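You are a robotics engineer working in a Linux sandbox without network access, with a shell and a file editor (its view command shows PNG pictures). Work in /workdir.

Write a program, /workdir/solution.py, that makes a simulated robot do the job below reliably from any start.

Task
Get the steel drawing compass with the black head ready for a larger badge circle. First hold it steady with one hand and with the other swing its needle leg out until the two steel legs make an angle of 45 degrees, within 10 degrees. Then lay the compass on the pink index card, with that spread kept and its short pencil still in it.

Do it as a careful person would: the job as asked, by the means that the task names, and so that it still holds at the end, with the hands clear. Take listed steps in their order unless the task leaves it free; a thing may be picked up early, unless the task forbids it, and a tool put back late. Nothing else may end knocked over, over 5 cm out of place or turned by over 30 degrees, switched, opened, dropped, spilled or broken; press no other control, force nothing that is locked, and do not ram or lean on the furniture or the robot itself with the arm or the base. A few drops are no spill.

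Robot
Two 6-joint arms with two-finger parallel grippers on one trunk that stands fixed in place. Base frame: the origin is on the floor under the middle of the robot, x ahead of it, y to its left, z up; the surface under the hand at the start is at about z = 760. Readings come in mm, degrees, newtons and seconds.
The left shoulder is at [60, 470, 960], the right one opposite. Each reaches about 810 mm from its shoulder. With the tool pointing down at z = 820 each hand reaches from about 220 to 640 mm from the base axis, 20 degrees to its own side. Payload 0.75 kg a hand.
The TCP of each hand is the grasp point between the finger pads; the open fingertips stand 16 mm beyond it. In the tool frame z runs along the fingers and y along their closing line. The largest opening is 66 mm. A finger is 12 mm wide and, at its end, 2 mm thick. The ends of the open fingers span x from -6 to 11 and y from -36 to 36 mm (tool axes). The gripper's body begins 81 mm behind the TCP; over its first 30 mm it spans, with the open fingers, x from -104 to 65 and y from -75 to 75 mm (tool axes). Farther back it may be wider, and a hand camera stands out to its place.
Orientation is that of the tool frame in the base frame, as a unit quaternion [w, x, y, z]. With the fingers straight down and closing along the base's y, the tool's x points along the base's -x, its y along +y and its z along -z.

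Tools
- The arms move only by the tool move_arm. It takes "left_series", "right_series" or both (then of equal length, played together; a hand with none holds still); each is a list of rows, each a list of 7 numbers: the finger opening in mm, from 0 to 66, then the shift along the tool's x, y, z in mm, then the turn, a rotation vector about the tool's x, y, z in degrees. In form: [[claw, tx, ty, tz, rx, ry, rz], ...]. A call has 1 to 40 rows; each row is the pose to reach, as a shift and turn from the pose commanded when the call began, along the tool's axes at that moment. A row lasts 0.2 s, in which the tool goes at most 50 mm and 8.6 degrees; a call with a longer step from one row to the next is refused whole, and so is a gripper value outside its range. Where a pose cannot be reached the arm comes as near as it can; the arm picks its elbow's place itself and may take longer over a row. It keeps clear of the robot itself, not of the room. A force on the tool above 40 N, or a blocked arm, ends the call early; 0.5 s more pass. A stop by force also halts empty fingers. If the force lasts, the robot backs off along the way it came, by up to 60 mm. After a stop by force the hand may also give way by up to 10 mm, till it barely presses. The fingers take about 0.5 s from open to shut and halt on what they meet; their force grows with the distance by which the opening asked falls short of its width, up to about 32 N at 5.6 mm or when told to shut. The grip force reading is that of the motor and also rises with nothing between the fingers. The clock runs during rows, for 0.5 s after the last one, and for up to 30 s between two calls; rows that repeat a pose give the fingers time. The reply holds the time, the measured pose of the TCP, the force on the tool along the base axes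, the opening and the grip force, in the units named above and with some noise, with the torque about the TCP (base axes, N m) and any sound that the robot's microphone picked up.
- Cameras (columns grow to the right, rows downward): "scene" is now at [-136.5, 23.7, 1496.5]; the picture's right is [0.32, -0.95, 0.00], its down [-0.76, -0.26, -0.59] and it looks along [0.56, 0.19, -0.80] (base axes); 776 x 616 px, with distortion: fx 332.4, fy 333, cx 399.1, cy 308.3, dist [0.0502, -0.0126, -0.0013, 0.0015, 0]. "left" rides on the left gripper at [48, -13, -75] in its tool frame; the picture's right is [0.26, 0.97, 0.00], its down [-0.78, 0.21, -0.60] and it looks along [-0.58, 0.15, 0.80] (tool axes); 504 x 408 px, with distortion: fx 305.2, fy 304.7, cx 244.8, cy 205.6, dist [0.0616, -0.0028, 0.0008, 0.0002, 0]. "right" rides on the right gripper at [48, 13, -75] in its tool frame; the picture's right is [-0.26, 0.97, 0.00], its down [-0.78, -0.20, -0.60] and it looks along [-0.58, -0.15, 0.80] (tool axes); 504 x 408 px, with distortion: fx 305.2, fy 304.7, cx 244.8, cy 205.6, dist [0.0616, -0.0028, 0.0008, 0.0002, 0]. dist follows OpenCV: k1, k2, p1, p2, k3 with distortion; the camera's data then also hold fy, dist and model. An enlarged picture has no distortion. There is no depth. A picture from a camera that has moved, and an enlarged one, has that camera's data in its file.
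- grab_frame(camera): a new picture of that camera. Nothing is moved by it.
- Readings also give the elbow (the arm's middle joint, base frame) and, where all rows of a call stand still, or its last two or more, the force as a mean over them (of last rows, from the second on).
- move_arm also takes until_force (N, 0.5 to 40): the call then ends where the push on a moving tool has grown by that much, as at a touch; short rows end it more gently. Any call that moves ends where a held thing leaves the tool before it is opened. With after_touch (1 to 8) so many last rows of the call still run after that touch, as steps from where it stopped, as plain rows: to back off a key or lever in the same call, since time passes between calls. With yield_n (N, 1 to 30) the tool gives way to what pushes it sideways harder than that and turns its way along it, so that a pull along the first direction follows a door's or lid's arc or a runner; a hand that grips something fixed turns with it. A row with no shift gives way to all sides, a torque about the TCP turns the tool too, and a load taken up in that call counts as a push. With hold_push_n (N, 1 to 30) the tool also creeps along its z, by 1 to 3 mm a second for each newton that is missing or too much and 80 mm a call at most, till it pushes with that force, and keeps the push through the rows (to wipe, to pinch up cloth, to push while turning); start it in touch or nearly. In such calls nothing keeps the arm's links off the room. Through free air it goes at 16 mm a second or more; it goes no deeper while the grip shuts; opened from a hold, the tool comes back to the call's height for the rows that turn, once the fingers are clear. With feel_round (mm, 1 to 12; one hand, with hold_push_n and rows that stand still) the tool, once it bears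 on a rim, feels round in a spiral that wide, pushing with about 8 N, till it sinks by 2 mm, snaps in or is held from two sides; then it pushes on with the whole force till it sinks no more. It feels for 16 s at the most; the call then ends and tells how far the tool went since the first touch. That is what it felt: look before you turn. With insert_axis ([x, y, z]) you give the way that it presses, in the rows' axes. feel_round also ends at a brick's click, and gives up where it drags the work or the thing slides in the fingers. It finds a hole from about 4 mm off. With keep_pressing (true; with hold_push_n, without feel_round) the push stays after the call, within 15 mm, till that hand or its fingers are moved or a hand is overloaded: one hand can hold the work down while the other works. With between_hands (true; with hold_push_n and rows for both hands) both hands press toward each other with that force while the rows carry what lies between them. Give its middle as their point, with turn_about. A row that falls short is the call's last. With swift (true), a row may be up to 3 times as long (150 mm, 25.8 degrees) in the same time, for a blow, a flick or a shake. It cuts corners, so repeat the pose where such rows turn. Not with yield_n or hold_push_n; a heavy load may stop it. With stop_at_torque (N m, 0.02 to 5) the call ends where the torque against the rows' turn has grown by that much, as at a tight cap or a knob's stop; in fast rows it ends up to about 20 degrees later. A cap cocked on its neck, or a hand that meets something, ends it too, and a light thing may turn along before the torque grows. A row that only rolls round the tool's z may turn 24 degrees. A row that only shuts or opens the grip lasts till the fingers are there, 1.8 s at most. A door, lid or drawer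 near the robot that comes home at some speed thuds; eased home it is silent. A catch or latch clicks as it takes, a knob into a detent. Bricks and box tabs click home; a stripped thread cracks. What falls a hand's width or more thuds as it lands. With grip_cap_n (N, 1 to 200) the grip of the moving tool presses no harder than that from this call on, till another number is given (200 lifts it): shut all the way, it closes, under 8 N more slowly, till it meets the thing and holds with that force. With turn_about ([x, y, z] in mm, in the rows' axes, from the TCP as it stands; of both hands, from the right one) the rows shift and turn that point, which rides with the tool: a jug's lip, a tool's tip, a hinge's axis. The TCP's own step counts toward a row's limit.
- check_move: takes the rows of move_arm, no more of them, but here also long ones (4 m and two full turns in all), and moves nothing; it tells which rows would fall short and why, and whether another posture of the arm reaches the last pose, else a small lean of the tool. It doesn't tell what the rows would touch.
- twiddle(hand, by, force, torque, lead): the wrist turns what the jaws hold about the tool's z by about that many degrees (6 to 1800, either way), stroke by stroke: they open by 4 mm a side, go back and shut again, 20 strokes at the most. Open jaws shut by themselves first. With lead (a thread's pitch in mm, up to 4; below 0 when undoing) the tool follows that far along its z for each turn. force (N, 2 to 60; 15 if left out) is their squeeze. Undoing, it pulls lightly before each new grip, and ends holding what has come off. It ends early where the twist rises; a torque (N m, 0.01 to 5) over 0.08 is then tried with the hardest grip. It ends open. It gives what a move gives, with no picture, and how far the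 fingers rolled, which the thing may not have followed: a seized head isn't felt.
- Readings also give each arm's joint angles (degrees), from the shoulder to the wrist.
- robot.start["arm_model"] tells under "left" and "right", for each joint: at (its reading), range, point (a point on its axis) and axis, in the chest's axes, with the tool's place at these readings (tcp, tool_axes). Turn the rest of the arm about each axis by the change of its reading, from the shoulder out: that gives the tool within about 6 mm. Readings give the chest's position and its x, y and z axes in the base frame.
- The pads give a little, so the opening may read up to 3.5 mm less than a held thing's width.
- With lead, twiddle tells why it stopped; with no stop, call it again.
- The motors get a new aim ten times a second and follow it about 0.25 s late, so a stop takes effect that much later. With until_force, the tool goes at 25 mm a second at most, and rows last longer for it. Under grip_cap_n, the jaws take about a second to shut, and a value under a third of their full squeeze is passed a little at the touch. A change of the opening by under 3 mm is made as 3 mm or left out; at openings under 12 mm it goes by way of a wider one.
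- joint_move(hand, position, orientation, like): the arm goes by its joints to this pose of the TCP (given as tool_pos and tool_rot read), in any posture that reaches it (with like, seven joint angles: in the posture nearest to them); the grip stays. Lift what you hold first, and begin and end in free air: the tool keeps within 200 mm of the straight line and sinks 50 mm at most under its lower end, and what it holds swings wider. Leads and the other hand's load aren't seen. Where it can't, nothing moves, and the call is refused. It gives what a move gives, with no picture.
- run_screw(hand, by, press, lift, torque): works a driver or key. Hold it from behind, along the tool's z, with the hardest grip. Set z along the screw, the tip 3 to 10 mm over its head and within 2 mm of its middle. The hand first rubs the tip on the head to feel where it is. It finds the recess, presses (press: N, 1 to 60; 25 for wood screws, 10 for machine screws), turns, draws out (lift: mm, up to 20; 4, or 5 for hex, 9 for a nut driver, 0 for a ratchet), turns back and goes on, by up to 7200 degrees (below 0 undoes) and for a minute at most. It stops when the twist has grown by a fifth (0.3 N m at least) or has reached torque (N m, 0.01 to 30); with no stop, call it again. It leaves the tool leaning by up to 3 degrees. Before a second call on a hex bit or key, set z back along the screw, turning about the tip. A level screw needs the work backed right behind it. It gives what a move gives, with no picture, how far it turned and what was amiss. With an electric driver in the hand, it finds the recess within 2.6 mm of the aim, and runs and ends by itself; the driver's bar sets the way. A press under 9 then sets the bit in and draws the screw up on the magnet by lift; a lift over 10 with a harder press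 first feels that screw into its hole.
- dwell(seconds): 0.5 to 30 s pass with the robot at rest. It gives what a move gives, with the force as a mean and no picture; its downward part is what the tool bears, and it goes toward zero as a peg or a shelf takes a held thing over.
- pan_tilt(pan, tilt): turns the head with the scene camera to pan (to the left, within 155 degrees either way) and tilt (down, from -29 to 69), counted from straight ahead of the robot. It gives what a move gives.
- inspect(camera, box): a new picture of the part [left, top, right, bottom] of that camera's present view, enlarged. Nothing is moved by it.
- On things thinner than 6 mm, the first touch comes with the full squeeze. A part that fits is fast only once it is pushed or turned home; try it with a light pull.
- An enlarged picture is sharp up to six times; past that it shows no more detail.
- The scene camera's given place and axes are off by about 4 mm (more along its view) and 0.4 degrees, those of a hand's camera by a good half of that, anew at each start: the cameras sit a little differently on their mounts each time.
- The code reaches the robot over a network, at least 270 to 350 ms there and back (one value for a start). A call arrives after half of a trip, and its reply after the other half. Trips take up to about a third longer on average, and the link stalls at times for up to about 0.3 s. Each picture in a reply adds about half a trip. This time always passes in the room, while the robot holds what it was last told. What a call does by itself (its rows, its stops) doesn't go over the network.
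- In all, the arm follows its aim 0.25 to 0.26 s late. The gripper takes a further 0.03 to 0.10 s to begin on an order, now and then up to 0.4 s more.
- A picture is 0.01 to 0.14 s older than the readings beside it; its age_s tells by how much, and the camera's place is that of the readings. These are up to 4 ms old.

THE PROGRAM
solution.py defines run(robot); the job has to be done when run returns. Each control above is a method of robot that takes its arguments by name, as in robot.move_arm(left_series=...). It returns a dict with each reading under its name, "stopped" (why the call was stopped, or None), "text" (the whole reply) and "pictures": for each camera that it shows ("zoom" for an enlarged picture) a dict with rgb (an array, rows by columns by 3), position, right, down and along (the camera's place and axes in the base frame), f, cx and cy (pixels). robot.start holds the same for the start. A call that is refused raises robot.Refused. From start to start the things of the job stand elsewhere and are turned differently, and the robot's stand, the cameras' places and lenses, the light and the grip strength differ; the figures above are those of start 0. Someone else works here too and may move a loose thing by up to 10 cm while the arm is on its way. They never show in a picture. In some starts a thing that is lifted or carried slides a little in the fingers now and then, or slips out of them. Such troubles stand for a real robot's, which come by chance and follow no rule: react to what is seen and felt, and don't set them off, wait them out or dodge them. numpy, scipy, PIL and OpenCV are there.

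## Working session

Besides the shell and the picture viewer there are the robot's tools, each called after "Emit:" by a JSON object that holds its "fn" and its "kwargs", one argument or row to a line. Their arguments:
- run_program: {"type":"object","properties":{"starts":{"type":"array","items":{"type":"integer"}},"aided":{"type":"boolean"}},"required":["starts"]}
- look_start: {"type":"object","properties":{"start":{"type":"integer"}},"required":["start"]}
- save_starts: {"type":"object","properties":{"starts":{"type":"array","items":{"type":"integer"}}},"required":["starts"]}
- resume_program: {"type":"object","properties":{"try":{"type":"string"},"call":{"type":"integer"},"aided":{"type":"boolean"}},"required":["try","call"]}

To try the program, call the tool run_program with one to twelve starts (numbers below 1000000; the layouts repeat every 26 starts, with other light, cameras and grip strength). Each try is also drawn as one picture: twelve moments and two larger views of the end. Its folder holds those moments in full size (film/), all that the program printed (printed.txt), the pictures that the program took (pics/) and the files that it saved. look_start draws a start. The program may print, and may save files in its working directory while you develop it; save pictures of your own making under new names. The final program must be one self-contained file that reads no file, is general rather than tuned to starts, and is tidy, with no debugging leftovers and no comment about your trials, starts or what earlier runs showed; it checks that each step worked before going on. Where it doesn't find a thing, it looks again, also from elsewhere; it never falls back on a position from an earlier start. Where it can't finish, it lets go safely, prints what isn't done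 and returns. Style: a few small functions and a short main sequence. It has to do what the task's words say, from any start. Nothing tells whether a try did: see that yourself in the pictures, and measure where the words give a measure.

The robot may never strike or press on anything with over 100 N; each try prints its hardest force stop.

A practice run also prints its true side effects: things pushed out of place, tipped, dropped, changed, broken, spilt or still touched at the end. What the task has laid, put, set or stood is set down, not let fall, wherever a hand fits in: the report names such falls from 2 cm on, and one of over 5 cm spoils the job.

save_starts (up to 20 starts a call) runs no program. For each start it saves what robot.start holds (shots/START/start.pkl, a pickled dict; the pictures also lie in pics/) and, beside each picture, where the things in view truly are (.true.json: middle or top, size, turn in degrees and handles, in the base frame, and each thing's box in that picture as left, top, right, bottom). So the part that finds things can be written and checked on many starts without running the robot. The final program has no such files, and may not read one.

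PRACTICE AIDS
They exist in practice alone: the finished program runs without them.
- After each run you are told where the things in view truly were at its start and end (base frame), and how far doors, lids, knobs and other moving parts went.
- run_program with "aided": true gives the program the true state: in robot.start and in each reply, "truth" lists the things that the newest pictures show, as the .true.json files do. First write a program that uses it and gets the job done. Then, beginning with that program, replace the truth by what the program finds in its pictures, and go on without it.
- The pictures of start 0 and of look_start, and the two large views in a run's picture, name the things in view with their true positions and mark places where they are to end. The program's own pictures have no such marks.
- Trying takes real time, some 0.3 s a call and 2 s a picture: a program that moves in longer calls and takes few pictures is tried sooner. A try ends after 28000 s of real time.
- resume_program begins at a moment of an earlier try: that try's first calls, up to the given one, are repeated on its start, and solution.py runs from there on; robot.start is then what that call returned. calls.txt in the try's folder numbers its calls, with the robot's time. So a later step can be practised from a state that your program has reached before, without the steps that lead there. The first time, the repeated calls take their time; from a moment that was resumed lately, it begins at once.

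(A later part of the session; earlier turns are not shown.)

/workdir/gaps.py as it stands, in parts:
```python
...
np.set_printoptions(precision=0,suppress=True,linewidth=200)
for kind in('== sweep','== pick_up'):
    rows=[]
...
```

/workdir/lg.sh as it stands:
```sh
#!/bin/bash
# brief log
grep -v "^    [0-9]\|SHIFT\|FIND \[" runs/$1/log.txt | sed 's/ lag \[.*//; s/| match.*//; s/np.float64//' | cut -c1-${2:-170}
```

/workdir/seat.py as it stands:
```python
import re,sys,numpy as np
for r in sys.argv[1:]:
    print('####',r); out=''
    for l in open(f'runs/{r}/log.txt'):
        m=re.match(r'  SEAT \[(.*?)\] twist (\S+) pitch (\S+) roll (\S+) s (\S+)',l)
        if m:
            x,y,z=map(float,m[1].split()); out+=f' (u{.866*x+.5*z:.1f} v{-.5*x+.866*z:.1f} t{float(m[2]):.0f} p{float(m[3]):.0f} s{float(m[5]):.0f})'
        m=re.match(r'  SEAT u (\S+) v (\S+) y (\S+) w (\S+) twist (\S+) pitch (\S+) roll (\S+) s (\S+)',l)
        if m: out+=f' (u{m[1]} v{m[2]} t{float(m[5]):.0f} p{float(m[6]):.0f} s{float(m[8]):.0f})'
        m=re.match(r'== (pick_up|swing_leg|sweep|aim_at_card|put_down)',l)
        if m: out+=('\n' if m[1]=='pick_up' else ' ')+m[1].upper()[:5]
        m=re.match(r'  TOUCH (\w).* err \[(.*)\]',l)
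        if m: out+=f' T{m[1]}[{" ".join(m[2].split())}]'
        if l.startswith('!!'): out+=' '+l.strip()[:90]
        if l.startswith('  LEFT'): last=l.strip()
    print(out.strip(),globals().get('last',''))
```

Emit:
{"fn": "run_program", "kwargs": {
  "starts": [7000,7001,7003,7011,7014,7022]
}}

```text
start 7000: the program ran to its end; ended at 834 s after 495 calls; force stops 0; side effects: none; picture: runs/021_start7000/film.png
truly, at the start (base frame, mm): drawing compass middle [534.0, 685.0, 765.0], turned -45.0 degrees; compass needle leg middle [525.0, 705.0, 764.0], turned to 23.6 degrees (shut 6.0, open 90.0); index card middle [679.0, 430.0, 761.0], turned -136.0 degrees; left table drawer middle [351.0, 860.0, 665.0], slid to 0.0 (shut 0.0, open 300.0); compass head middle [495.0, 679.0, 765.0], turned to 11.8 degrees (shut 0.0, open 48.0); drawing sheet middle [474.0, 994.0, 760.0], its own corners [[295.0, 1030.0, 760.0], [500.0, 814.0, 760.0], [652.0, 959.0, 760.0], [448.0, 1174.0, 760.0]], 100% lying open; paper offcut middle [240.0, 1160.0, 760.0], its own corners [[201.0, 1161.0, 760.0], [272.0, 1136.0, 760.0], [280.0, 1158.0, 760.0], [209.0, 1184.0, 760.0]], 100% lying open; short pencil middle [552.0, 685.0, 766.0], turned 30.0 degrees
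truly, at the end (base frame, mm): drawing compass middle [675.0, 425.0, 767.0], turned -59.0 degrees; compass needle leg middle [662.0, 458.0, 766.0], turned to 45.9 degrees (shut 6.0, open 90.0); index card middle [678.0, 430.0, 761.0], turned -137.0 degrees; compass head middle [636.0, 429.0, 768.0], turned to 23.0 degrees (shut 0.0, open 48.0); short pencil middle [693.0, 420.0, 768.0], turned 16.0 degrees; compass clamp nut middle [711.0, 416.0, 768.0], turned to 0.0 degrees (shut 0.0, open 180.0)
truly, parts that move: compass needle leg turns from 6 (shut) to 90 (open) degrees: 23.6 at the start, 23.6 to 45.9 on the way, 45.9 at the end; left table drawer slides from 0 (shut) to 300 (open) mm: 0 at the start, 0 to 0 on the way, 0 at the end; compass head turns from 0 (shut) to 48 (open) degrees: 11.8 at the start, 11.8 to 23 on the way, 23 at the end; compass clamp nut turns from 0 (shut) to 180 (open) degrees: 0 at the start, 0 to 0 on the way, 0 at the end; right table drawer slides from 0 (shut) to 300 (open) mm: 0 at the start, 0 to 0 on the way, 0 at the end
Setback: the right hand doesn't see the compass where it should be
Setback: the right hand doesn't see the compass where it should be
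Setback: the right hand doesn't see the compass where it should be
Setback: the right hand doesn't see the compass where it should be
Setback: the right hand doesn't see the compass where it should be
Done: the compass lies on the card, spread to 46 degrees.

start 7001: the program ran to its end; ended at 286 s after 194 calls; force stops 0; side effects: none; picture: runs/021_start7001/film.png
truly, at the start (base frame, mm): drawing compass middle [412.0, 157.0, 765.0], turned -90.0 degrees; compass needle leg middle [419.0, 177.0, 764.0], turned to 23.6 degrees (shut 6.0, open 90.0); index card middle [277.0, -89.0, 761.0], turned 177.0 degrees; compass head middle [380.0, 180.0, 765.0], turned to 11.8 degrees (shut 0.0, open 48.0); short pencil middle [424.0, 144.0, 766.0], turned -15.0 degrees; compass clamp nut middle [438.0, 131.0, 766.0], turned to 0.0 degrees (shut 0.0, open 180.0); drawing sheet middle [588.0, 418.0, 760.0], its own corners [[487.0, 569.0, 760.0], [479.0, 272.0, 760.0], [689.0, 267.0, 760.0], [697.0, 564.0, 760.0]], 100% lying open; large paper disc middle [525.0, -185.0, 760.0], its own corners [[497.0, -157.0, 760.0], [497.0, -213.0, 760.0], [553.0, -213.0, 760.0], [554.0, -157.0, 760.0]], 100% lying open; steel ruler middle [611.0, 34.0, 760.0], turned -90.0 degrees; long pencil middle [735.0, 400.0, 764.0], turned -86.0 degrees; medium paper disc middle [520.0, -275.0, 760.0], its own corners [[493.0, -262.0, 760.0], [507.0, -302.0, 760.0], [547.0, -288.0, 760.0], [533.0, -248.0, 760.0]], 100% lying open; sketch pen middle [737.0, 121.0, 765.0], turned 2.0 degrees
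truly, at the end (base frame, mm): drawing compass middle [266.0, -80.0, 767.0], turned 82.0 degrees; compass needle leg middle [256.0, -114.0, 766.0], turned to 45.7 degrees (shut 6.0, open 90.0); index card middle [276.0, -87.0, 761.0], turned 176.0 degrees; small paper disc middle [515.0, -347.0, 760.0], its own corners [[495.0, -345.0, 760.0], [513.0, -367.0, 760.0], [535.0, -349.0, 760.0], [517.0, -327.0, 760.0]], 100% lying open; ribbon middle [545.0, -423.0, 761.0], its own corners [[487.0, -410.0, 760.0], [489.0, -431.0, 760.0], [602.0, -434.0, 760.0], [600.0, -413.0, 760.0]], 100% lying open; medium paper disc middle [520.0, -275.0, 760.0], its own corners [[493.0, -262.0, 760.0], [507.0, -302.0, 760.0], [547.0, -288.0, 760.0], [533.0, -248.0, 760.0]], 100% lying open; ribbon middle [550.0, -475.0, 761.0], its own corners [[494.0, -459.0, 760.0], [495.0, -480.0, 760.0], [606.0, -491.0, 760.0], [606.0, -469.0, 760.0]], 100% lying open; drawing sheet middle [588.0, 418.0, 760.0], its own corners [[487.0, 569.0, 760.0], [479.0, 272.0, 760.0], [689.0, 267.0, 760.0], [697.0, 564.0, 760.0]], 100% lying open; ribbon middle [556.0, -527.0, 761.0], its own corners [[501.0, -507.0, 760.0], [500.0, -528.0, 761.0], [611.0, -546.0, 760.0], [612.0, -525.0, 760.0]], 100% lying open; large paper disc middle [525.0, -185.0, 760.0], its own corners [[497.0, -157.0, 760.0], [497.0, -213.0, 760.0], [553.0, -213.0, 760.0], [554.0, -157.0, 760.0]], 100% lying open; safety pin middle [635.0, -320.0, 761.0], turned -55.0 degrees; compass head middle [294.0, -108.0, 768.0], turned to 22.9 degrees (shut 0.0, open 48.0); round badge card middle [675.0, -400.0, 761.0], turned -90.0 degrees; round badge card middle [685.0, -485.0, 761.0], turned -90.0 degrees; large paper disc middle [645.0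, -200.0, 760.0], its own corners [[612.0, -177.0, 760.0], [622.0, -232.0, 760.0], [677.0, -223.0, 760.0], [668.0, -167.0, 760.0]], 100% lying open; short pencil middle [256.0, -65.0, 768.0], turned 157.0 degrees
truly, parts that move: compass needle leg turns from 6 (shut) to 90 (open) degrees: 23.6 at the start, 23.6 to 45.9 on the way, 45.7 at the end; compass head turns from 0 (shut) to 48 (open) degrees: 11.8 at the start, 11.8 to 23 on the way, 22.9 at the end; compass clamp nut turns from 0 (shut) to 180 (open) degrees: 0 at the start, 0 to 0 on the way, 0 at the end
Setback: the compass has slid in the fingers
While clearing the hands: the left hand stopped short: stopped in row 1 (left hand): the held thing left the tool; the commanded pose is now the measured one
Setback: the compass has slid in the fingers
While clearing the hands: the left hand stopped short: stopped in row 11 (left hand): the held thing left the tool; the commanded pose is now the measured one
Setback: the right hand doesn't hold the compass as it should
Done: the compass lies on the card, spread to 43 degrees.

start 7003: the program ran to its end; ended at 168 s after 123 calls; force stops 0; side effects: none; picture: runs/021_start7003/film.png
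truly, at the start (base frame, mm): drawing compass middle [462.0, 57.0, 765.0], turned -90.0 degrees; compass needle leg middle [469.0, 77.0, 764.0], turned to 23.6 degrees (shut 6.0, open 90.0); index card middle [389.0, -128.0, 761.0], turned 145.0 degrees; compass head middle [430.0, 80.0, 765.0], turned to 11.8 degrees (shut 0.0, open 48.0); short pencil middle [474.0, 44.0, 766.0], turned -15.0 degrees; large paper disc middle [575.0, -285.0, 760.0], its own corners [[547.0, -257.0, 760.0], [547.0, -313.0, 760.0], [603.0, -313.0, 760.0], [604.0, -256.0, 760.0]], 100% lying open; steel ruler middle [661.0, -66.0, 760.0], turned -90.0 degrees; right table drawer middle [456.0, -310.0, 665.0], slid to 0.0 (shut 0.0, open 300.0); medium paper disc middle [570.0, -375.0, 760.0], its own corners [[543.0, -362.0, 760.0], [557.0, -402.0, 760.0], [597.0, -388.0, 760.0], [583.0, -348.0, 760.0]], 100% lying open; left table drawer middle [456.0, 310.0, 665.0], slid to 0.0 (shut 0.0, open 300.0)
truly, at the end (base frame, mm): drawing compass middle [423.0, -97.0, 767.0], turned -124.0 degrees; compass needle leg middle [447.0, -71.0, 766.0], turned to 45.7 degrees (shut 6.0, open 90.0); index card middle [427.0, -84.0, 761.0], turned 140.0 degrees; medium paper disc middle [570.0, -375.0, 760.0], its own corners [[543.0, -362.0, 760.0], [557.0, -402.0, 760.0], [597.0, -388.0, 760.0], [583.0, -348.0, 760.0]], 100% lying open; small paper disc middle [565.0, -447.0, 760.0], its own corners [[546.0, -445.0, 760.0], [563.0, -467.0, 760.0], [585.0, -449.0, 760.0], [567.0, -427.0, 760.0]], 100% lying open; large paper disc middle [575.0, -285.0, 760.0], its own corners [[547.0, -257.0, 760.0], [547.0, -313.0, 760.0], [603.0, -313.0, 760.0], [604.0, -256.0, 760.0]], 100% lying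 open; right table drawer middle [456.0, -310.0, 665.0], slid to 0.0 (shut 0.0, open 300.0); left table drawer middle [456.0, 310.0, 665.0], slid to 0.0 (shut 0.0, open 300.0); compass clamp nut middle [430.0, -132.0, 768.0], turned to 0.0 degrees (shut 0.0, open 180.0); ribbon middle [595.0, -523.0, 761.0], its own corners [[538.0, -510.0, 760.0], [539.0, -531.0, 760.0], [652.0, -534.0, 760.0], [650.0, -513.0, 760.0]], 100% lying open; drawing sheet middle [638.0, 318.0, 760.0], its own corners [[537.0, 469.0, 760.0], [529.0, 172.0, 760.0], [739.0, 167.0, 760.0], [747.0, 464.0, 760.0]], 100% lying open; short pencil middle [425.0, -114.0, 768.0], turned -48.0 degrees; ribbon middle [600.0, -575.0, 761.0], its own corners [[544.0, -559.0, 760.0], [545.0, -580.0, 760.0], [656.0, -591.0, 760.0], [656.0, -569.0, 760.0]], 100% lying open; paper offcut middle [590.0, 600.0, 760.0], its own corners [[563.0, 629.0, 760.0], [595.0, 561.0, 760.0], [617.0, 571.0, 760.0], [585.0, 639.0, 760.0]], 100% lying open; safety pin middle [685.0, -420.0, 761.0], turned -55.0 degrees; compass head middle [409.0, -59.0, 768.0], turned to 22.8 degrees (shut 0.0, open 48.0)
truly, parts that move: compass needle leg turns from 6 (shut) to 90 (open) degrees: 23.6 at the start, 23.6 to 45.7 on the way, 45.7 at the end; compass head turns from 0 (shut) to 48 (open) degrees: 11.8 at the start, 11.8 to 22.8 on the way, 22.8 at the end; right table drawer slides from 0 (shut) to 300 (open) mm: 0 at the start, 0 to 0 on the way, 0 at the end; left table drawer slides from 0 (shut) to 300 (open) mm: 0 at the start, 0 to 0 on the way, 0 at the end; compass clamp nut turns from 0 (shut) to 180 (open) degrees: 0 at the start, 0 to 0 on the way, 0 at the end; glue stick knob turns from 0 (shut) to 180 (open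) degrees: -0 at the start, -0 to -0 on the way, -0 at the end
Done: the compass lies on the card, spread to 43 degrees.

start 7011: the program ran to its end; ended at 408 s after 267 calls; force stops 0; side effects: none; picture: runs/021_start7011/film.png
truly, at the start (base frame, mm): drawing compass middle [412.0, 157.0, 765.0], turned -90.0 degrees; compass needle leg middle [419.0, 177.0, 764.0], turned to 23.6 degrees (shut 6.0, open 90.0); index card middle [261.0, -37.0, 761.0], turned 129.0 degrees; short pencil middle [424.0, 144.0, 766.0], turned -15.0 degrees; compass head middle [380.0, 180.0, 765.0], turned to 11.8 degrees (shut 0.0, open 48.0); drawing sheet middle [588.0, 418.0, 760.0], its own corners [[487.0, 569.0, 760.0], [479.0, 272.0, 760.0], [689.0, 267.0, 760.0], [697.0, 564.0, 760.0]], 100% lying open; large paper disc middle [525.0, -185.0, 760.0], its own corners [[497.0, -157.0, 760.0], [497.0, -213.0, 760.0], [553.0, -213.0, 760.0], [554.0, -157.0, 760.0]], 100% lying open; steel ruler middle [611.0, 34.0, 760.0], turned -90.0 degrees; medium paper disc middle [520.0, -275.0, 760.0], its own corners [[493.0, -262.0, 760.0], [507.0, -302.0, 760.0], [547.0, -288.0, 760.0], [533.0, -248.0, 760.0]], 100% lying open; long pencil middle [735.0, 400.0, 764.0], turned -86.0 degrees; paper offcut middle [540.0, 700.0, 760.0], its own corners [[513.0, 729.0, 760.0], [545.0, 661.0, 760.0], [567.0, 671.0, 760.0], [535.0, 739.0, 760.0]], 100% lying open; paper offcut middle [635.0, 685.0, 760.0], its own corners [[647.0, 715.0, 760.0], [603.0, 678.0, 760.0], [623.0, 654.0, 760.0], [667.0, 692.0, 760.0]], 100% lying open; small paper disc middle [515.0, -347.0, 760.0], its own corners [[495.0, -345.0, 760.0], [513.0, -367.0, 760.0], [535.0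, -349.0, 760.0], [517.0, -327.0, 760.0]], 100% lying open; large paper disc middle [645.0, -200.0, 760.0], its own corners [[612.0, -177.0, 760.0], [622.0, -232.0, 760.0], [677.0, -223.0, 760.0], [668.0, -167.0, 760.0]], 100% lying open; eraser middle [745.0, 560.0, 766.0], turned -104.0 degrees
truly, at the end (base frame, mm): drawing compass middle [248.0, -29.0, 767.0], turned -159.0 degrees; compass needle leg middle [283.0, -21.0, 766.0], turned to 46.1 degrees (shut 6.0, open 90.0); index card middle [261.0, -37.0, 761.0], turned 130.0 degrees; small paper disc middle [515.0, -347.0, 760.0], its own corners [[495.0, -345.0, 760.0], [513.0, -367.0, 760.0], [535.0, -349.0, 760.0], [517.0, -327.0, 760.0]], 100% lying open; ribbon middle [545.0, -423.0, 761.0], its own corners [[487.0, -410.0, 760.0], [489.0, -431.0, 760.0], [602.0, -434.0, 760.0], [600.0, -413.0, 760.0]], 100% lying open; medium paper disc middle [520.0, -275.0, 760.0], its own corners [[493.0, -262.0, 760.0], [507.0, -302.0, 760.0], [547.0, -288.0, 760.0], [533.0, -248.0, 760.0]], 100% lying open; ribbon middle [550.0, -475.0, 761.0], its own corners [[494.0, -459.0, 760.0], [495.0, -480.0, 760.0], [606.0, -491.0, 760.0], [606.0, -469.0, 760.0]], 100% lying open; drawing sheet middle [588.0, 418.0, 760.0], its own corners [[487.0, 569.0, 760.0], [479.0, 272.0, 760.0], [689.0, 267.0, 760.0], [697.0, 564.0, 760.0]], 100% lying open; ribbon middle [556.0, -527.0, 761.0], its own corners [[501.0, -507.0, 760.0], [500.0, -528.0, 761.0], [611.0, -546.0, 760.0], [612.0, -525.0, 760.0]], 100% lying open; large paper disc middle [525.0, -185.0, 760.0], its own corners [[497.0, -157.0, 760.0], [497.0, -213.0, 760.0], [553.0, -213.0, 760.0], [554.0, -157.0, 760.0]], 100% lying open; safety pin middle [635.0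, -320.0, 761.0], turned -55.0 degrees; round badge card middle [675.0, -400.0, 761.0], turned -90.0 degrees; round badge card middle [685.0, -485.0, 761.0], turned -90.0 degrees; large paper disc middle [645.0, -200.0, 760.0], its own corners [[612.0, -177.0, 760.0], [622.0, -232.0, 760.0], [677.0, -223.0, 760.0], [668.0, -167.0, 760.0]], 100% lying open; compass clamp nut middle [234.0, -62.0, 768.0], turned to 0.0 degrees (shut 0.0, open 180.0); paper offcut middle [540.0, 700.0, 760.0], its own corners [[513.0, 729.0, 760.0], [545.0, 661.0, 760.0], [567.0, 671.0, 760.0], [535.0, 739.0, 760.0]], 100% lying open
truly, parts that move: compass needle leg turns from 6 (shut) to 90 (open) degrees: 23.6 at the start, 23.6 to 46.1 on the way, 46.1 at the end; compass head turns from 0 (shut) to 48 (open) degrees: 11.8 at the start, 11.8 to 23.1 on the way, 23.1 at the end; compass clamp nut turns from 0 (shut) to 180 (open) degrees: 0 at the start, 0 to 0 on the way, 0 at the end
Done: the compass lies on the card, spread to 42 degrees.

start 7014: the program ran to its end; ended at 715 s after 523 calls; force stops 0; side effects: none; picture: runs/021_start7014/film.png
truly, at the start (base frame, mm): drawing compass middle [462.0, 57.0, 765.0], turned -90.0 degrees; compass needle leg middle [469.0, 77.0, 764.0], turned to 23.6 degrees (shut 6.0, open 90.0); index card middle [373.0, -115.0, 761.0], turned -138.0 degrees; compass head middle [430.0, 80.0, 765.0], turned to 11.8 degrees (shut 0.0, open 48.0); short pencil middle [474.0, 44.0, 766.0], turned -15.0 degrees; left table drawer middle [456.0, 310.0, 665.0], slid to 0.0 (shut 0.0, open 300.0); drawing sheet middle [638.0, 318.0, 760.0], its own corners [[537.0, 469.0, 760.0], [529.0, 172.0, 760.0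], [739.0, 167.0, 760.0], [747.0, 464.0, 760.0]], 100% lying open; large paper disc middle [575.0, -285.0, 760.0], its own corners [[547.0, -257.0, 760.0], [547.0, -313.0, 760.0], [603.0, -313.0, 760.0], [604.0, -257.0, 760.0]], 100% lying open; steel ruler middle [661.0, -66.0, 760.0], turned -90.0 degrees; right table drawer middle [456.0, -310.0, 665.0], slid to 0.0 (shut 0.0, open 300.0); medium paper disc middle [570.0, -375.0, 760.0], its own corners [[543.0, -362.0, 760.0], [557.0, -403.0, 760.0], [597.0, -388.0, 760.0], [583.0, -348.0, 760.0]], 100% lying open
truly, at the end (base frame, mm): drawing compass middle [421.0, 63.0, 765.0], turned -48.0 degrees; compass needle leg middle [400.0, 93.0, 764.0], turned to 47.5 degrees (shut 6.0, open 90.0); index card middle [448.0, -118.0, 761.0], turned -139.0 degrees; medium paper disc middle [570.0, -375.0, 760.0], its own corners [[543.0, -362.0, 760.0], [557.0, -403.0, 760.0], [597.0, -388.0, 760.0], [583.0, -348.0, 760.0]], 100% lying open; small paper disc middle [565.0, -447.0, 760.0], its own corners [[545.0, -445.0, 760.0], [563.0, -467.0, 760.0], [585.0, -449.0, 760.0], [567.0, -427.0, 760.0]], 100% lying open; large paper disc middle [575.0, -285.0, 760.0], its own corners [[547.0, -257.0, 760.0], [547.0, -313.0, 760.0], [603.0, -313.0, 760.0], [604.0, -257.0, 760.0]], 100% lying open; right table drawer middle [456.0, -310.0, 665.0], slid to 0.0 (shut 0.0, open 300.0); left table drawer middle [456.0, 310.0, 665.0], slid to 0.0 (shut 0.0, open 300.0); ribbon middle [595.0, -523.0, 761.0], its own corners [[537.0, -510.0, 760.0], [539.0, -531.0, 760.0], [652.0, -534.0, 760.0], [650.0, -513.0, 760.0]], 100% lying open; drawing sheet middle [638.0, 318.0, 760.0], its own corners [[537.0, 469.0, 760.0], [529.0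, 172.0, 760.0], [739.0, 167.0, 760.0], [747.0, 464.0, 760.0]], 100% lying open; ribbon middle [600.0, -575.0, 761.0], its own corners [[544.0, -559.0, 760.0], [545.0, -580.0, 760.0], [656.0, -591.0, 760.0], [656.0, -569.0, 760.0]], 100% lying open; paper offcut middle [590.0, 600.0, 760.0], its own corners [[563.0, 629.0, 760.0], [595.0, 561.0, 760.0], [617.0, 571.0, 760.0], [585.0, 639.0, 760.0]], 100% lying open; safety pin middle [685.0, -420.0, 761.0], turned -55.0 degrees; compass head middle [381.0, 58.0, 765.0], turned to 23.7 degrees (shut 0.0, open 48.0); large paper disc middle [695.0, -300.0, 760.0], its own corners [[662.0, -277.0, 760.0], [672.0, -332.0, 760.0], [727.0, -323.0, 760.0], [718.0, -267.0, 760.0]], 100% lying open; short pencil middle [439.0, 61.0, 765.0], turned 28.0 degrees
truly, parts that move: compass needle leg turns from 6 (shut) to 90 (open) degrees: 23.6 at the start, 23.6 to 48.2 on the way, 47.5 at the end; compass head turns from 0 (shut) to 48 (open) degrees: 11.8 at the start, 11.8 to 24.1 on the way, 23.7 at the end; left table drawer slides from 0 (shut) to 300 (open) mm: 0 at the start, 0 to 0 on the way, 0 at the end; right table drawer slides from 0 (shut) to 300 (open) mm: 0 at the start, 0 to 0 on the way, 0 at the end; compass clamp nut turns from 0 (shut) to 180 (open) degrees: 0 at the start, 0 to 0 on the way, 0 at the end; glue stick knob turns from 0 (shut) to 180 (open) degrees: -0 at the start, -0 to -0 on the way, -0 at the end
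Not done: the compass does not lie on the card

start 7022: the program ran to its end; ended at 124 s after 85 calls; force stops 0; side effects: none; picture: runs/021_start7022/film.png
truly, at the start (base frame, mm): drawing compass middle [412.0, 57.0, 765.0], turned -90.0 degrees; compass needle leg middle [419.0, 77.0, 764.0], turned to 23.6 degrees (shut 6.0, open 90.0); index card middle [417.0, -80.0, 761.0], turned 149.0 degrees; compass head middle [380.0, 80.0, 765.0], turned to 11.8 degrees (shut 0.0, open 48.0); short pencil middle [424.0, 44.0, 766.0], turned -15.0 degrees; compass clamp nut middle [438.0, 31.0, 766.0], turned to 0.0 degrees (shut 0.0, open 180.0); drawing sheet middle [588.0, 318.0, 760.0], its own corners [[487.0, 469.0, 760.0], [479.0, 172.0, 760.0], [689.0, 167.0, 760.0], [697.0, 464.0, 760.0]], 100% lying open; large paper disc middle [525.0, -285.0, 760.0], its own corners [[497.0, -257.0, 760.0], [497.0, -313.0, 760.0], [553.0, -313.0, 760.0], [554.0, -256.0, 760.0]], 100% lying open; steel ruler middle [611.0, -66.0, 760.0], turned -90.0 degrees; long pencil middle [735.0, 300.0, 764.0], turned -86.0 degrees
truly, at the end (base frame, mm): drawing compass middle [410.0, -85.0, 767.0], turned -127.0 degrees; compass needle leg middle [435.0, -60.0, 766.0], turned to 46.7 degrees (shut 6.0, open 90.0); index card middle [415.0, -82.0, 761.0], turned 149.0 degrees; medium paper disc middle [520.0, -375.0, 760.0], its own corners [[493.0, -362.0, 760.0], [507.0, -402.0, 760.0], [547.0, -388.0, 760.0], [533.0, -348.0, 760.0]], 100% lying open; small paper disc middle [515.0, -447.0, 760.0], its own corners [[496.0, -445.0, 760.0], [513.0, -467.0, 760.0], [535.0, -449.0, 760.0], [517.0, -427.0, 760.0]], 100% lying open; large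 paper disc middle [525.0, -285.0, 760.0], its own corners [[497.0, -257.0, 760.0], [497.0, -313.0, 760.0], [553.0, -313.0, 760.0], [554.0, -256.0, 760.0]], 100% lying open; ribbon middle [545.0, -523.0, 761.0], its own corners [[488.0, -510.0, 760.0], [489.0, -531.0, 760.0], [602.0, -534.0, 760.0], [600.0, -513.0, 760.0]], 100% lying open; drawing sheet middle [588.0, 318.0, 760.0], its own corners [[487.0, 469.0, 760.0], [479.0, 172.0, 760.0], [689.0, 167.0, 760.0], [697.0, 464.0, 760.0]], 100% lying open; ribbon middle [550.0, -575.0, 761.0], its own corners [[494.0, -559.0, 760.0], [495.0, -580.0, 760.0], [606.0, -591.0, 760.0], [606.0, -569.0, 760.0]], 100% lying open; safety pin middle [635.0, -420.0, 761.0], turned -55.0 degrees; compass clamp nut middle [416.0, -121.0, 768.0], turned to 0.0 degrees (shut 0.0, open 180.0); paper offcut middle [540.0, 600.0, 760.0], its own corners [[513.0, 629.0, 760.0], [545.0, 561.0, 760.0], [567.0, 571.0, 760.0], [535.0, 639.0, 760.0]], 100% lying open; large paper disc middle [645.0, -300.0, 760.0], its own corners [[612.0, -277.0, 760.0], [622.0, -332.0, 760.0], [678.0, -323.0, 760.0], [668.0, -267.0, 760.0]], 100% lying open; short pencil middle [412.0, -103.0, 768.0], turned -51.0 degrees; ribbon middle [556.0, -627.0, 761.0], its own corners [[501.0, -607.0, 760.0], [500.0, -628.0, 761.0], [611.0, -645.0, 760.0], [612.0, -625.0, 760.0]], 100% lying open; round badge card middle [675.0, -500.0, 761.0], turned -90.0 degrees
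truly, parts that move: compass needle leg turns from 6 (shut) to 90 (open) degrees: 23.6 at the start, 23.6 to 46.7 on the way, 46.7 at the end; compass head turns from 0 (shut) to 48 (open) degrees: 11.8 at the start, 11.8 to 23.4 on the way, 23.4 at the end; compass clamp nut turns from 0 (shut) to 180 (open) degrees: 0 at the start, 0 to 0 on the way, 0 at the end; glue stick knob turns from 0 (shut) to 180 (open) degrees: -0 at the start, -0 to -0 on the way, -0 at the end
Done: the compass lies on the card, spread to 45 degrees.
```

```bash
cd /workdir; cp main.py main_v3.py; cat main.py dbg.py > solution.py
```

```text
(no output)
```

Emit:
{"fn": "run_program", "kwargs": {
  "starts": [7014,7000,7001,7011]
}}

```text
start 7014: the program ran to its end; ended at 409 s after 301 calls; force stops 0; side effects: none; picture: runs/022_start7014/film.png
truly, at the start (base frame, mm): drawing compass middle [462.0, 57.0, 765.0], turned -90.0 degrees; compass needle leg middle [469.0, 77.0, 764.0], turned to 23.6 degrees (shut 6.0, open 90.0); index card middle [373.0, -115.0, 761.0], turned -138.0 degrees; compass head middle [430.0, 80.0, 765.0], turned to 11.8 degrees (shut 0.0, open 48.0); short pencil middle [474.0, 44.0, 766.0], turned -15.0 degrees; left table drawer middle [456.0, 310.0, 665.0], slid to 0.0 (shut 0.0, open 300.0); drawing sheet middle [638.0, 318.0, 760.0], its own corners [[537.0, 469.0, 760.0], [529.0, 172.0, 760.0], [739.0, 167.0, 760.0], [747.0, 464.0, 760.0]], 100% lying open; large paper disc middle [575.0, -285.0, 760.0], its own corners [[547.0, -257.0, 760.0], [547.0, -313.0, 760.0], [603.0, -313.0, 760.0], [604.0, -257.0, 760.0]], 100% lying open; steel ruler middle [661.0, -66.0, 760.0], turned -90.0 degrees; right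 table drawer middle [456.0, -310.0, 665.0], slid to 0.0 (shut 0.0, open 300.0); medium paper disc middle [570.0, -375.0, 760.0], its own corners [[543.0, -362.0, 760.0], [557.0, -403.0, 760.0], [597.0, -388.0, 760.0], [583.0, -348.0, 760.0]], 100% lying open
truly, at the end (base frame, mm): drawing compass middle [380.0, -117.0, 767.0], turned -47.0 degrees; compass needle leg middle [361.0, -88.0, 766.0], turned to 45.0 degrees (shut 6.0, open 90.0); index card middle [377.0, -113.0, 761.0], turned -136.0 degrees; medium paper disc middle [570.0, -375.0, 760.0], its own corners [[543.0, -362.0, 760.0], [557.0, -403.0, 760.0], [597.0, -388.0, 760.0], [583.0, -348.0, 760.0]], 100% lying open; small paper disc middle [565.0, -447.0, 760.0], its own corners [[545.0, -445.0, 760.0], [563.0, -467.0, 760.0], [585.0, -449.0, 760.0], [567.0, -427.0, 760.0]], 100% lying open; large paper disc middle [575.0, -285.0, 760.0], its own corners [[547.0, -257.0, 760.0], [547.0, -313.0, 760.0], [603.0, -313.0, 760.0], [604.0, -257.0, 760.0]], 100% lying open; right table drawer middle [456.0, -310.0, 665.0], slid to 0.0 (shut 0.0, open 300.0); left table drawer middle [456.0, 310.0, 665.0], slid to 0.0 (shut 0.0, open 300.0); ribbon middle [595.0, -523.0, 761.0], its own corners [[537.0, -510.0, 760.0], [539.0, -531.0, 760.0], [652.0, -534.0, 760.0], [650.0, -513.0, 760.0]], 100% lying open; short pencil middle [398.0, -118.0, 768.0], turned 29.0 degrees; compass head middle [341.0, -122.0, 768.0], turned to 22.5 degrees (shut 0.0, open 48.0); compass clamp nut middle [417.0, -118.0, 768.0], turned to 0.0 degrees (shut 0.0, open 180.0); drawing sheet middle [638.0, 318.0, 760.0], its own corners [[537.0, 469.0, 760.0], [529.0, 172.0, 760.0], [739.0, 167.0, 760.0], [747.0, 464.0, 760.0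]], 100% lying open; ribbon middle [600.0, -575.0, 761.0], its own corners [[544.0, -559.0, 760.0], [545.0, -580.0, 760.0], [656.0, -591.0, 760.0], [656.0, -569.0, 760.0]], 100% lying open; paper offcut middle [590.0, 600.0, 760.0], its own corners [[563.0, 629.0, 760.0], [595.0, 561.0, 760.0], [617.0, 571.0, 760.0], [585.0, 639.0, 760.0]], 100% lying open; safety pin middle [685.0, -420.0, 761.0], turned -55.0 degrees
truly, parts that move: compass needle leg turns from 6 (shut) to 90 (open) degrees: 23.6 at the start, 23.6 to 45.2 on the way, 45 at the end; compass head turns from 0 (shut) to 48 (open) degrees: 11.8 at the start, 11.8 to 22.6 on the way, 22.5 at the end; left table drawer slides from 0 (shut) to 300 (open) mm: 0 at the start, 0 to 0 on the way, 0 at the end; right table drawer slides from 0 (shut) to 300 (open) mm: 0 at the start, 0 to 0 on the way, 0 at the end; compass clamp nut turns from 0 (shut) to 180 (open) degrees: 0 at the start, 0 to 0 on the way, 0 at the end; glue stick knob turns from 0 (shut) to 180 (open) degrees: -0 at the start, -0 to -0 on the way, -0 at the end
Done: the compass lies on the card, spread to 43 degrees.

start 7000: the program ran to its end; ended at 260 s after 157 calls; force stops 0; side effects: none; picture: runs/022_start7000/film.png
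truly, at the start (base frame, mm): drawing compass middle [534.0, 685.0, 765.0], turned -45.0 degrees; compass needle leg middle [525.0, 705.0, 764.0], turned to 23.6 degrees (shut 6.0, open 90.0); index card middle [679.0, 430.0, 761.0], turned -136.0 degrees; left table drawer middle [351.0, 860.0, 665.0], slid to 0.0 (shut 0.0, open 300.0); compass head middle [495.0, 679.0, 765.0], turned to 11.8 degrees (shut 0.0, open 48.0); drawing sheet middle [474.0, 994.0, 760.0], its own corners [[295.0, 1030.0, 760.0], [500.0, 814.0, 760.0], [652.0, 959.0, 760.0], [448.0, 1174.0, 760.0]], 100% lying open; paper offcut middle [240.0, 1160.0, 760.0], its own corners [[201.0, 1161.0, 760.0], [272.0, 1136.0, 760.0], [280.0, 1158.0, 760.0], [209.0, 1184.0, 760.0]], 100% lying open; short pencil middle [552.0, 685.0, 766.0], turned 30.0 degrees
truly, at the end (base frame, mm): drawing compass middle [680.0, 421.0, 767.0], turned -61.0 degrees; compass needle leg middle [668.0, 455.0, 766.0], turned to 46.7 degrees (shut 6.0, open 90.0); index card middle [679.0, 430.0, 761.0], turned -136.0 degrees; compass head middle [641.0, 426.0, 768.0], turned to 23.4 degrees (shut 0.0, open 48.0); short pencil middle [697.0, 415.0, 768.0], turned 14.0 degrees; compass clamp nut middle [715.0, 411.0, 768.0], turned to 0.0 degrees (shut 0.0, open 180.0)
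truly, parts that move: compass needle leg turns from 6 (shut) to 90 (open) degrees: 23.6 at the start, 23.6 to 46.7 on the way, 46.7 at the end; left table drawer slides from 0 (shut) to 300 (open) mm: 0 at the start, 0 to 0 on the way, 0 at the end; compass head turns from 0 (shut) to 48 (open) degrees: 11.8 at the start, 11.8 to 23.4 on the way, 23.4 at the end; compass clamp nut turns from 0 (shut) to 180 (open) degrees: 0 at the start, 0 to 0 on the way, 0 at the end; right table drawer slides from 0 (shut) to 300 (open) mm: 0 at the start, 0 to 0 on the way, 0 at the end
Done: the compass lies on the card, spread to 47 degrees.

start 7001: the program ran to its end; ended at 195 s after 132 calls; force stops 0; side effects: none; picture: runs/022_start7001/film.png
truly, at the start (base frame, mm): drawing compass middle [412.0, 157.0, 765.0], turned -90.0 degrees; compass needle leg middle [419.0, 177.0, 764.0], turned to 23.6 degrees (shut 6.0, open 90.0); index card middle [277.0, -89.0, 761.0], turned 177.0 degrees; compass head middle [380.0, 180.0, 765.0], turned to 11.8 degrees (shut 0.0, open 48.0); short pencil middle [424.0, 144.0, 766.0], turned -15.0 degrees; compass clamp nut middle [438.0, 131.0, 766.0], turned to 0.0 degrees (shut 0.0, open 180.0); drawing sheet middle [588.0, 418.0, 760.0], its own corners [[487.0, 569.0, 760.0], [479.0, 272.0, 760.0], [689.0, 267.0, 760.0], [697.0, 564.0, 760.0]], 100% lying open; large paper disc middle [525.0, -185.0, 760.0], its own corners [[497.0, -157.0, 760.0], [497.0, -213.0, 760.0], [553.0, -213.0, 760.0], [554.0, -157.0, 760.0]], 100% lying open; steel ruler middle [611.0, 34.0, 760.0], turned -90.0 degrees; long pencil middle [735.0, 400.0, 764.0], turned -86.0 degrees; medium paper disc middle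 [520.0, -275.0, 760.0], its own corners [[493.0, -262.0, 760.0], [507.0, -302.0, 760.0], [547.0, -288.0, 760.0], [533.0, -248.0, 760.0]], 100% lying open; sketch pen middle [737.0, 121.0, 765.0], turned 2.0 degrees
truly, at the end (base frame, mm): drawing compass middle [276.0, -89.0, 767.0], turned 79.0 degrees; compass needle leg middle [264.0, -122.0, 766.0], turned to 45.1 degrees (shut 6.0, open 90.0); index card middle [277.0, -89.0, 761.0], turned 177.0 degrees; small paper disc middle [515.0, -347.0, 760.0], its own corners [[495.0, -345.0, 760.0], [513.0, -367.0, 760.0], [535.0, -349.0, 760.0], [517.0, -327.0, 760.0]], 100% lying open; ribbon middle [545.0, -423.0, 761.0], its own corners [[487.0, -410.0, 760.0], [489.0, -431.0, 760.0], [602.0, -434.0, 760.0], [600.0, -413.0, 760.0]], 100% lying open; medium paper disc middle [520.0, -275.0, 760.0], its own corners [[493.0, -262.0, 760.0], [507.0, -302.0, 760.0], [547.0, -288.0, 760.0], [533.0, -248.0, 760.0]], 100% lying open; ribbon middle [550.0, -475.0, 761.0], its own corners [[494.0, -459.0, 760.0], [495.0, -480.0, 760.0], [606.0, -491.0, 760.0], [606.0, -469.0, 760.0]], 100% lying open; drawing sheet middle [588.0, 418.0, 760.0], its own corners [[487.0, 569.0, 760.0], [479.0, 272.0, 760.0], [689.0, 267.0, 760.0], [697.0, 564.0, 760.0]], 100% lying open; ribbon middle [556.0, -527.0, 761.0], its own corners [[501.0, -507.0, 760.0], [500.0, -528.0, 761.0], [611.0, -546.0, 760.0], [612.0, -525.0, 760.0]], 100% lying open; large paper disc middle [525.0, -185.0, 760.0], its own corners [[497.0, -157.0, 760.0], [497.0, -213.0, 760.0], [553.0, -213.0, 760.0], [554.0, -157.0, 760.0]], 100% lying open; safety pin middle [635.0, -320.0, 761.0], turned -55.0 degrees; compass head middle [304.0, -118.0, 768.0],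 turned to 22.5 degrees (shut 0.0, open 48.0); round badge card middle [675.0, -400.0, 761.0], turned -90.0 degrees; round badge card middle [685.0, -485.0, 761.0], turned -90.0 degrees; short pencil middle [267.0, -74.0, 768.0], turned 155.0 degrees; large paper disc middle [645.0, -200.0, 760.0], its own corners [[612.0, -177.0, 760.0], [622.0, -232.0, 760.0], [677.0, -223.0, 760.0], [668.0, -167.0, 760.0]], 100% lying open
truly, parts that move: compass needle leg turns from 6 (shut) to 90 (open) degrees: 23.6 at the start, 23.6 to 45.2 on the way, 45.1 at the end; compass head turns from 0 (shut) to 48 (open) degrees: 11.8 at the start, 11.8 to 22.6 on the way, 22.5 at the end; compass clamp nut turns from 0 (shut) to 180 (open) degrees: 0 at the start, 0 to 0 on the way, 0 at the end
Done: the compass lies on the card, spread to 43 degrees.

start 7011: the program ran to its end; ended at 544 s after 367 calls; force stops 0; side effects: none; picture: runs/022_start7011/film.png
truly, at the start (base frame, mm): drawing compass middle [412.0, 157.0, 765.0], turned -90.0 degrees; compass needle leg middle [419.0, 177.0, 764.0], turned to 23.6 degrees (shut 6.0, open 90.0); index card middle [261.0, -37.0, 761.0], turned 129.0 degrees; short pencil middle [424.0, 144.0, 766.0], turned -15.0 degrees; compass head middle [380.0, 180.0, 765.0], turned to 11.8 degrees (shut 0.0, open 48.0); drawing sheet middle [588.0, 418.0, 760.0], its own corners [[487.0, 569.0, 760.0], [479.0, 272.0, 760.0], [689.0, 267.0, 760.0], [697.0, 564.0, 760.0]], 100% lying open; large paper disc middle [525.0, -185.0, 760.0], its own corners [[497.0, -157.0, 760.0], [497.0, -213.0, 760.0], [553.0, -213.0, 760.0], [554.0, -157.0, 760.0]], 100% lying open; steel ruler middle [611.0, 34.0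, 760.0], turned -90.0 degrees; medium paper disc middle [520.0, -275.0, 760.0], its own corners [[493.0, -262.0, 760.0], [507.0, -302.0, 760.0], [547.0, -288.0, 760.0], [533.0, -248.0, 760.0]], 100% lying open; long pencil middle [735.0, 400.0, 764.0], turned -86.0 degrees; paper offcut middle [540.0, 700.0, 760.0], its own corners [[513.0, 729.0, 760.0], [545.0, 661.0, 760.0], [567.0, 671.0, 760.0], [535.0, 739.0, 760.0]], 100% lying open; paper offcut middle [635.0, 685.0, 760.0], its own corners [[647.0, 715.0, 760.0], [603.0, 678.0, 760.0], [623.0, 654.0, 760.0], [667.0, 692.0, 760.0]], 100% lying open; small paper disc middle [515.0, -347.0, 760.0], its own corners [[495.0, -345.0, 760.0], [513.0, -367.0, 760.0], [535.0, -349.0, 760.0], [517.0, -327.0, 760.0]], 100% lying open; large paper disc middle [645.0, -200.0, 760.0], its own corners [[612.0, -177.0, 760.0], [622.0, -232.0, 760.0], [677.0, -223.0, 760.0], [668.0, -167.0, 760.0]], 100% lying open; eraser middle [745.0, 560.0, 766.0], turned -104.0 degrees
truly, at the end (base frame, mm): drawing compass middle [245.0, -30.0, 767.0], turned -160.0 degrees; compass needle leg middle [280.0, -23.0, 766.0], turned to 44.7 degrees (shut 6.0, open 90.0); index card middle [261.0, -36.0, 761.0], turned 130.0 degrees; small paper disc middle [515.0, -347.0, 760.0], its own corners [[495.0, -345.0, 760.0], [513.0, -367.0, 760.0], [535.0, -349.0, 760.0], [517.0, -327.0, 760.0]], 100% lying open; ribbon middle [545.0, -423.0, 761.0], its own corners [[487.0, -410.0, 760.0], [489.0, -431.0, 760.0], [602.0, -434.0, 760.0], [600.0, -413.0, 760.0]], 100% lying open; medium paper disc middle [520.0, -275.0, 760.0], its own corners [[493.0, -262.0, 760.0], [507.0, -302.0, 760.0], [547.0, -288.0, 760.0], [533.0, -248.0, 760.0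]], 100% lying open; ribbon middle [550.0, -475.0, 761.0], its own corners [[494.0, -459.0, 760.0], [495.0, -480.0, 760.0], [606.0, -491.0, 760.0], [606.0, -469.0, 760.0]], 100% lying open; drawing sheet middle [588.0, 418.0, 760.0], its own corners [[487.0, 569.0, 760.0], [479.0, 272.0, 760.0], [689.0, 267.0, 760.0], [697.0, 564.0, 760.0]], 100% lying open; ribbon middle [556.0, -527.0, 761.0], its own corners [[501.0, -507.0, 760.0], [500.0, -528.0, 761.0], [611.0, -546.0, 760.0], [612.0, -525.0, 760.0]], 100% lying open; large paper disc middle [525.0, -185.0, 760.0], its own corners [[497.0, -157.0, 760.0], [497.0, -213.0, 760.0], [553.0, -213.0, 760.0], [554.0, -157.0, 760.0]], 100% lying open; safety pin middle [635.0, -320.0, 761.0], turned -55.0 degrees; round badge card middle [675.0, -400.0, 761.0], turned -90.0 degrees; round badge card middle [685.0, -485.0, 761.0], turned -90.0 degrees; large paper disc middle [645.0, -200.0, 760.0], its own corners [[612.0, -177.0, 760.0], [622.0, -232.0, 760.0], [677.0, -223.0, 760.0], [668.0, -167.0, 760.0]], 100% lying open; compass clamp nut middle [230.0, -63.0, 768.0], turned to 0.0 degrees (shut 0.0, open 180.0); paper offcut middle [540.0, 700.0, 760.0], its own corners [[513.0, 729.0, 760.0], [545.0, 661.0, 760.0], [567.0, 671.0, 760.0], [535.0, 739.0, 760.0]], 100% lying open
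truly, parts that move: compass needle leg turns from 6 (shut) to 90 (open) degrees: 23.6 at the start, 23.6 to 45.1 on the way, 44.7 at the end; compass head turns from 0 (shut) to 48 (open) degrees: 11.8 at the start, 11.8 to 22.6 on the way, 22.4 at the end; compass clamp nut turns from 0 (shut) to 180 (open) degrees: 0 at the start, 0 to 0 on the way, 0 at the end
Done: the compass lies on the card, spread to 41 degrees.
```

```bash
cd /workdir; for s in 7014 7011; do echo "#### $s"; ./lg.sh 022_start$s 110 | grep "CARD\|relay_pose\|LEFT\|TOUCH\|== pick\|== aim" | sed 's/Card(centre=array//; s/  */ /g; s/lean 30.0//; s/err.*//' | cut -c1-70 | paste -sd' ' | sed 's/== pick_up/\n PICK/g; s/call [0-9]* t [0-9.]*//g' ; python seat.py 022_start$s | grep -o "([^()]*) AIM_A" | paste -sd' '; done; ls runs/021_start7000/pics/*right.png | head -8 | xargs -n1 basename | paste -sd' '
```

```text
#### 7014
 CARD 006_scene ([ 376., -113., 760.]), yaw=(43.0))  LEFT the legs stand at 20 degrees overhang 166.0 
 PICK   TOUCH left [417.6 75.7 775.5] yaw -16.2    TOUCH left [419.5 75.2 775.7] yaw -16.2   == aim_at_card   CARD 075_scene ([536., 586., 760.]), yaw=(78.5))  CARD 082_left ([572. , 587. , 761.5]), yaw=(150.0))  CARD 090_left None  CARD 091_scene ([ 376., -113., 760.]), yaw=(43.0))  relay_pose left [395.5 52.8 780.6] yaw 26.5   TOUCH left [395.5 52.8 780.6] yaw 26.5    CARD 121_scene ([ 376., -112., 760.]), yaw=(41.5))  LEFT the compass does not lie on the card overhang 184.8 
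 PICK   TOUCH right [425.6 59.6 772.6] yaw 35.5   == aim_at_card   CARD 144_scene ([ 375., -113., 760.]), yaw=(41.5))  CARD 151_right ([ 377. , -119. , 759.1]), yaw=(48.5))  TOUCH right [ 333.3 -134. 776.2] yaw 35.3    CARD 171_scene ([ 377., -112., 760.]), yaw=(43.0))  LEFT the compass does not lie on the card overhang 10.5 
 PICK   TOUCH right [ 334.6 -120.9 777.6] yaw 31.2 lean 15.0   TOUCH right [ 336.9 -119.4 777.7] yaw 31.2 lean 15.0  == aim_at_card   CARD 208_scene ([532., 544., 760.]), yaw=(87.0))  relay_pose right [397.6 19.9 778.7] yaw 16.9 lean 15.0  TOUCH right [397.6 19.9 778.7] yaw 16.9 lean 15.0   CARD 232_scene ([ 377., -108., 760.]), yaw=(44.5))  LEFT the compass does not lie on the card overhang 140.2 
 PICK   TOUCH right [401.6 20.5 772.8] yaw 17.3    TOUCH right [404.2 21.2 772.7] yaw 17.3   == aim_at_card   CARD 272_scene ([ 374., -108., 760.]), yaw=(45.5))  CARD 280_right ([ 379. , -115. , 759.4]), yaw=(48.5))  TOUCH right [ 337.6 -128.5 774.4] yaw 37.3    CARD 300_scene ([ 379., -110., 760.]), yaw=(44.5))  LEFT None overhang 1.1  LEFT None overhang 1.1
(u8.6 v9.7 t-2 p-2 s43) AIM_A (u10.2 v10.2 t1 p1 s43) AIM_A (u7.1 v11.2 t-2 p-3 s42) AIM_A (u9.2 v10.2 t1 p2 s43) AIM_A
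#### 7011
 CARD 006_scene ([268., -33., 760.]), yaw=(128.5))  LEFT the legs stand at 21 degrees overhang 248.2 
 PICK   TOUCH left [376.3 189.4 772.6] yaw -15.0   == aim_at_card   CARD 059_scene ([266., -33., 760.]), yaw=(127.0))  CARD 068_left ([250. , -21. , 759.9]), yaw=(134.5))  relay_pose left [341.3 87. 778.1] yaw 89.3   TOUCH left [341.3 87. 778.1] yaw 89.3    CARD 089_scene ([268., -33., 760.]), yaw=(128.5))  LEFT the compass does not lie on the card overhang 188.0 
 PICK   TOUCH left [339.5 96.3 772. ] yaw 91.7    TOUCH left [339.4 98.7 772.1] yaw 91.7    TOUCH left [339.5 95.3 771.8] yaw 91.7   == aim_at_card   CARD 138_scene ([268., -32., 760.]), yaw=(128.5))  CARD 145_left ([247. , -17. , 760.8]), yaw=(134.5))  relay_pose left [323. 94.9 780.7] yaw 89.9   TOUCH left [323. 94.9 780.7] yaw 89.9    CARD 168_scene ([268., -33., 760.]), yaw=(128.5))  LEFT the compass does not lie on the card overhang 177.7 
 PICK   TOUCH left [322.2 102. 772.3] yaw 92.4   == aim_at_card   CARD 192_scene ([268., -32., 760.]), yaw=(128.5))  CARD 200_left ([250., -19., 761.]), yaw=(134.5))  relay_pose left [327.2 83.1 781.4] yaw 90.0   TOUCH left [327.2 83.1 781.4] yaw 90.0    CARD 225_scene ([268., -33., 760.]), yaw=(128.5))  LEFT the compass does not lie on the card overhang 169.8 
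 PICK   TOUCH left [326.4 82.5 772.2] yaw 90.9    TOUCH left [326.3 84.5 772.2] yaw 90.9   == aim_at_card   CARD 260_scene ([268., -32., 760.]), yaw=(128.5))  CARD 267_left ([248. , -18. , 761.3]), yaw=(134.5))  relay_pose left [331.6 82.6 779.9] yaw 89.9   TOUCH left [331.6 82.6 779.9] yaw 89.9    CARD 291_scene ([268., -33., 760.]), yaw=(128.5))  LEFT the compass does not lie on the card overhang 177.5 
 PICK   TOUCH left [330.1 92. 772.6] yaw 92.4    TOUCH left [330.1 88.8 772.3] yaw 92.4    TOUCH left [329.9 92.6 772.5] yaw 92.4   == aim_at_card   CARD 337_scene ([268., -32., 760.]), yaw=(128.5))  CARD 344_left ([262. , -32. , 761.1]), yaw=(133.0))  TOUCH left [259.7 21.6 782.1] yaw -76.9    CARD 366_scene ([268., -31., 760.]), yaw=(128.5))  LEFT None overhang 8.2  LEFT None overhang 8.2
(u9.5 v10.5 t-3 p-0 s43) AIM_A (u11.1 v13.3 t0 p-6 s41) AIM_A (u8.8 v13.6 t1 p-5 s41) AIM_A (u11.7 v13.2 t0 p-6 s41) AIM_A (u9.0 v13.7 t0 p-5 s41) AIM_A
000_right.png 144_right.png 148_right.png 219_right.png 225_right.png 289_right.png 293_right.png 361_right.png
```

```bash
cd /workdir; ls runs/022_start7014/pics/ | grep "scene.png" | paste -sd' '; ls runs/022_start7014/pics/ | grep "left.png" | paste -sd' '; cat view.py | head -20; ls runs/021_start7000/pics | grep "right.png" | paste -sd' '
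```

```text
000_scene.png 007_scene.png 091_scene.png 111_scene.png 146_scene.png 172_scene.png 201_scene.png 241_scene.png 267_scene.png 309_scene.png 338_scene.png
000_left.png 018_left.png 021_left.png 034_left.png 050_left.png 056_left.png 073_left.png 076_left.png 080_left.png 086_left.png 097_left.png 100_left.png 108_left.png 110_left.png
"""view.py out cols  run:picname ...   overlay of the recorded fits"""
import sys,pickle,main
from main import *
from PIL import Image
def recs(run):
    out=[]
    import glob,os
    calls=[int(l.split()[0]) for l in open(f'runs/{run}/calls.txt') if l.split()[-1] in('grab_frame','inspect')]
    files=sorted((f for f in glob.glob(f'runs/{run}/pics/*.png') if not os.path.basename(f).startswith('000')),key=lambda f:int(os.path.basename(f).split('_')[0]))
    M=dict(zip(calls,files))
    for r in pickle.load(open(f'runs/{run}/rec.pkl','rb')):
        pic=dict(r[1]); pic['rgb']=np.array(Image.open(M[int(r[0].split('_')[0])]).convert('RGB'))
        old=run<'013'
        r=list(r)
        if old: r[2]=(*r[2][:2],r[2][2]-3.6); r[3]=(*r[3][:2],r[3][2]-3.6)
        out.append(dict(name=f'{run}/{r[0]}',pic=pic,guess=Compass(*r[2]),fit=Compass(*r[3]),shares=r[4],truth=r[5] if len(r)>5 else None))
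    return out
def draw(pic,c,label,size=(504,408),crop=False):
    pts,_,_=outline(c,pic['position']); uv=project(pic,pts); H,W=pic['rgb'].shape[:2]
    lo,hi=np.zeros(2),np.array([W,H],float)
000_right.png 144_right.png 148_right.png 219_right.png 225_right.png 289_right.png 293_right.png 361_right.png 365_right.png 426_right.png 430_right.png 435_right.png 495_right.png 498_right.png
```

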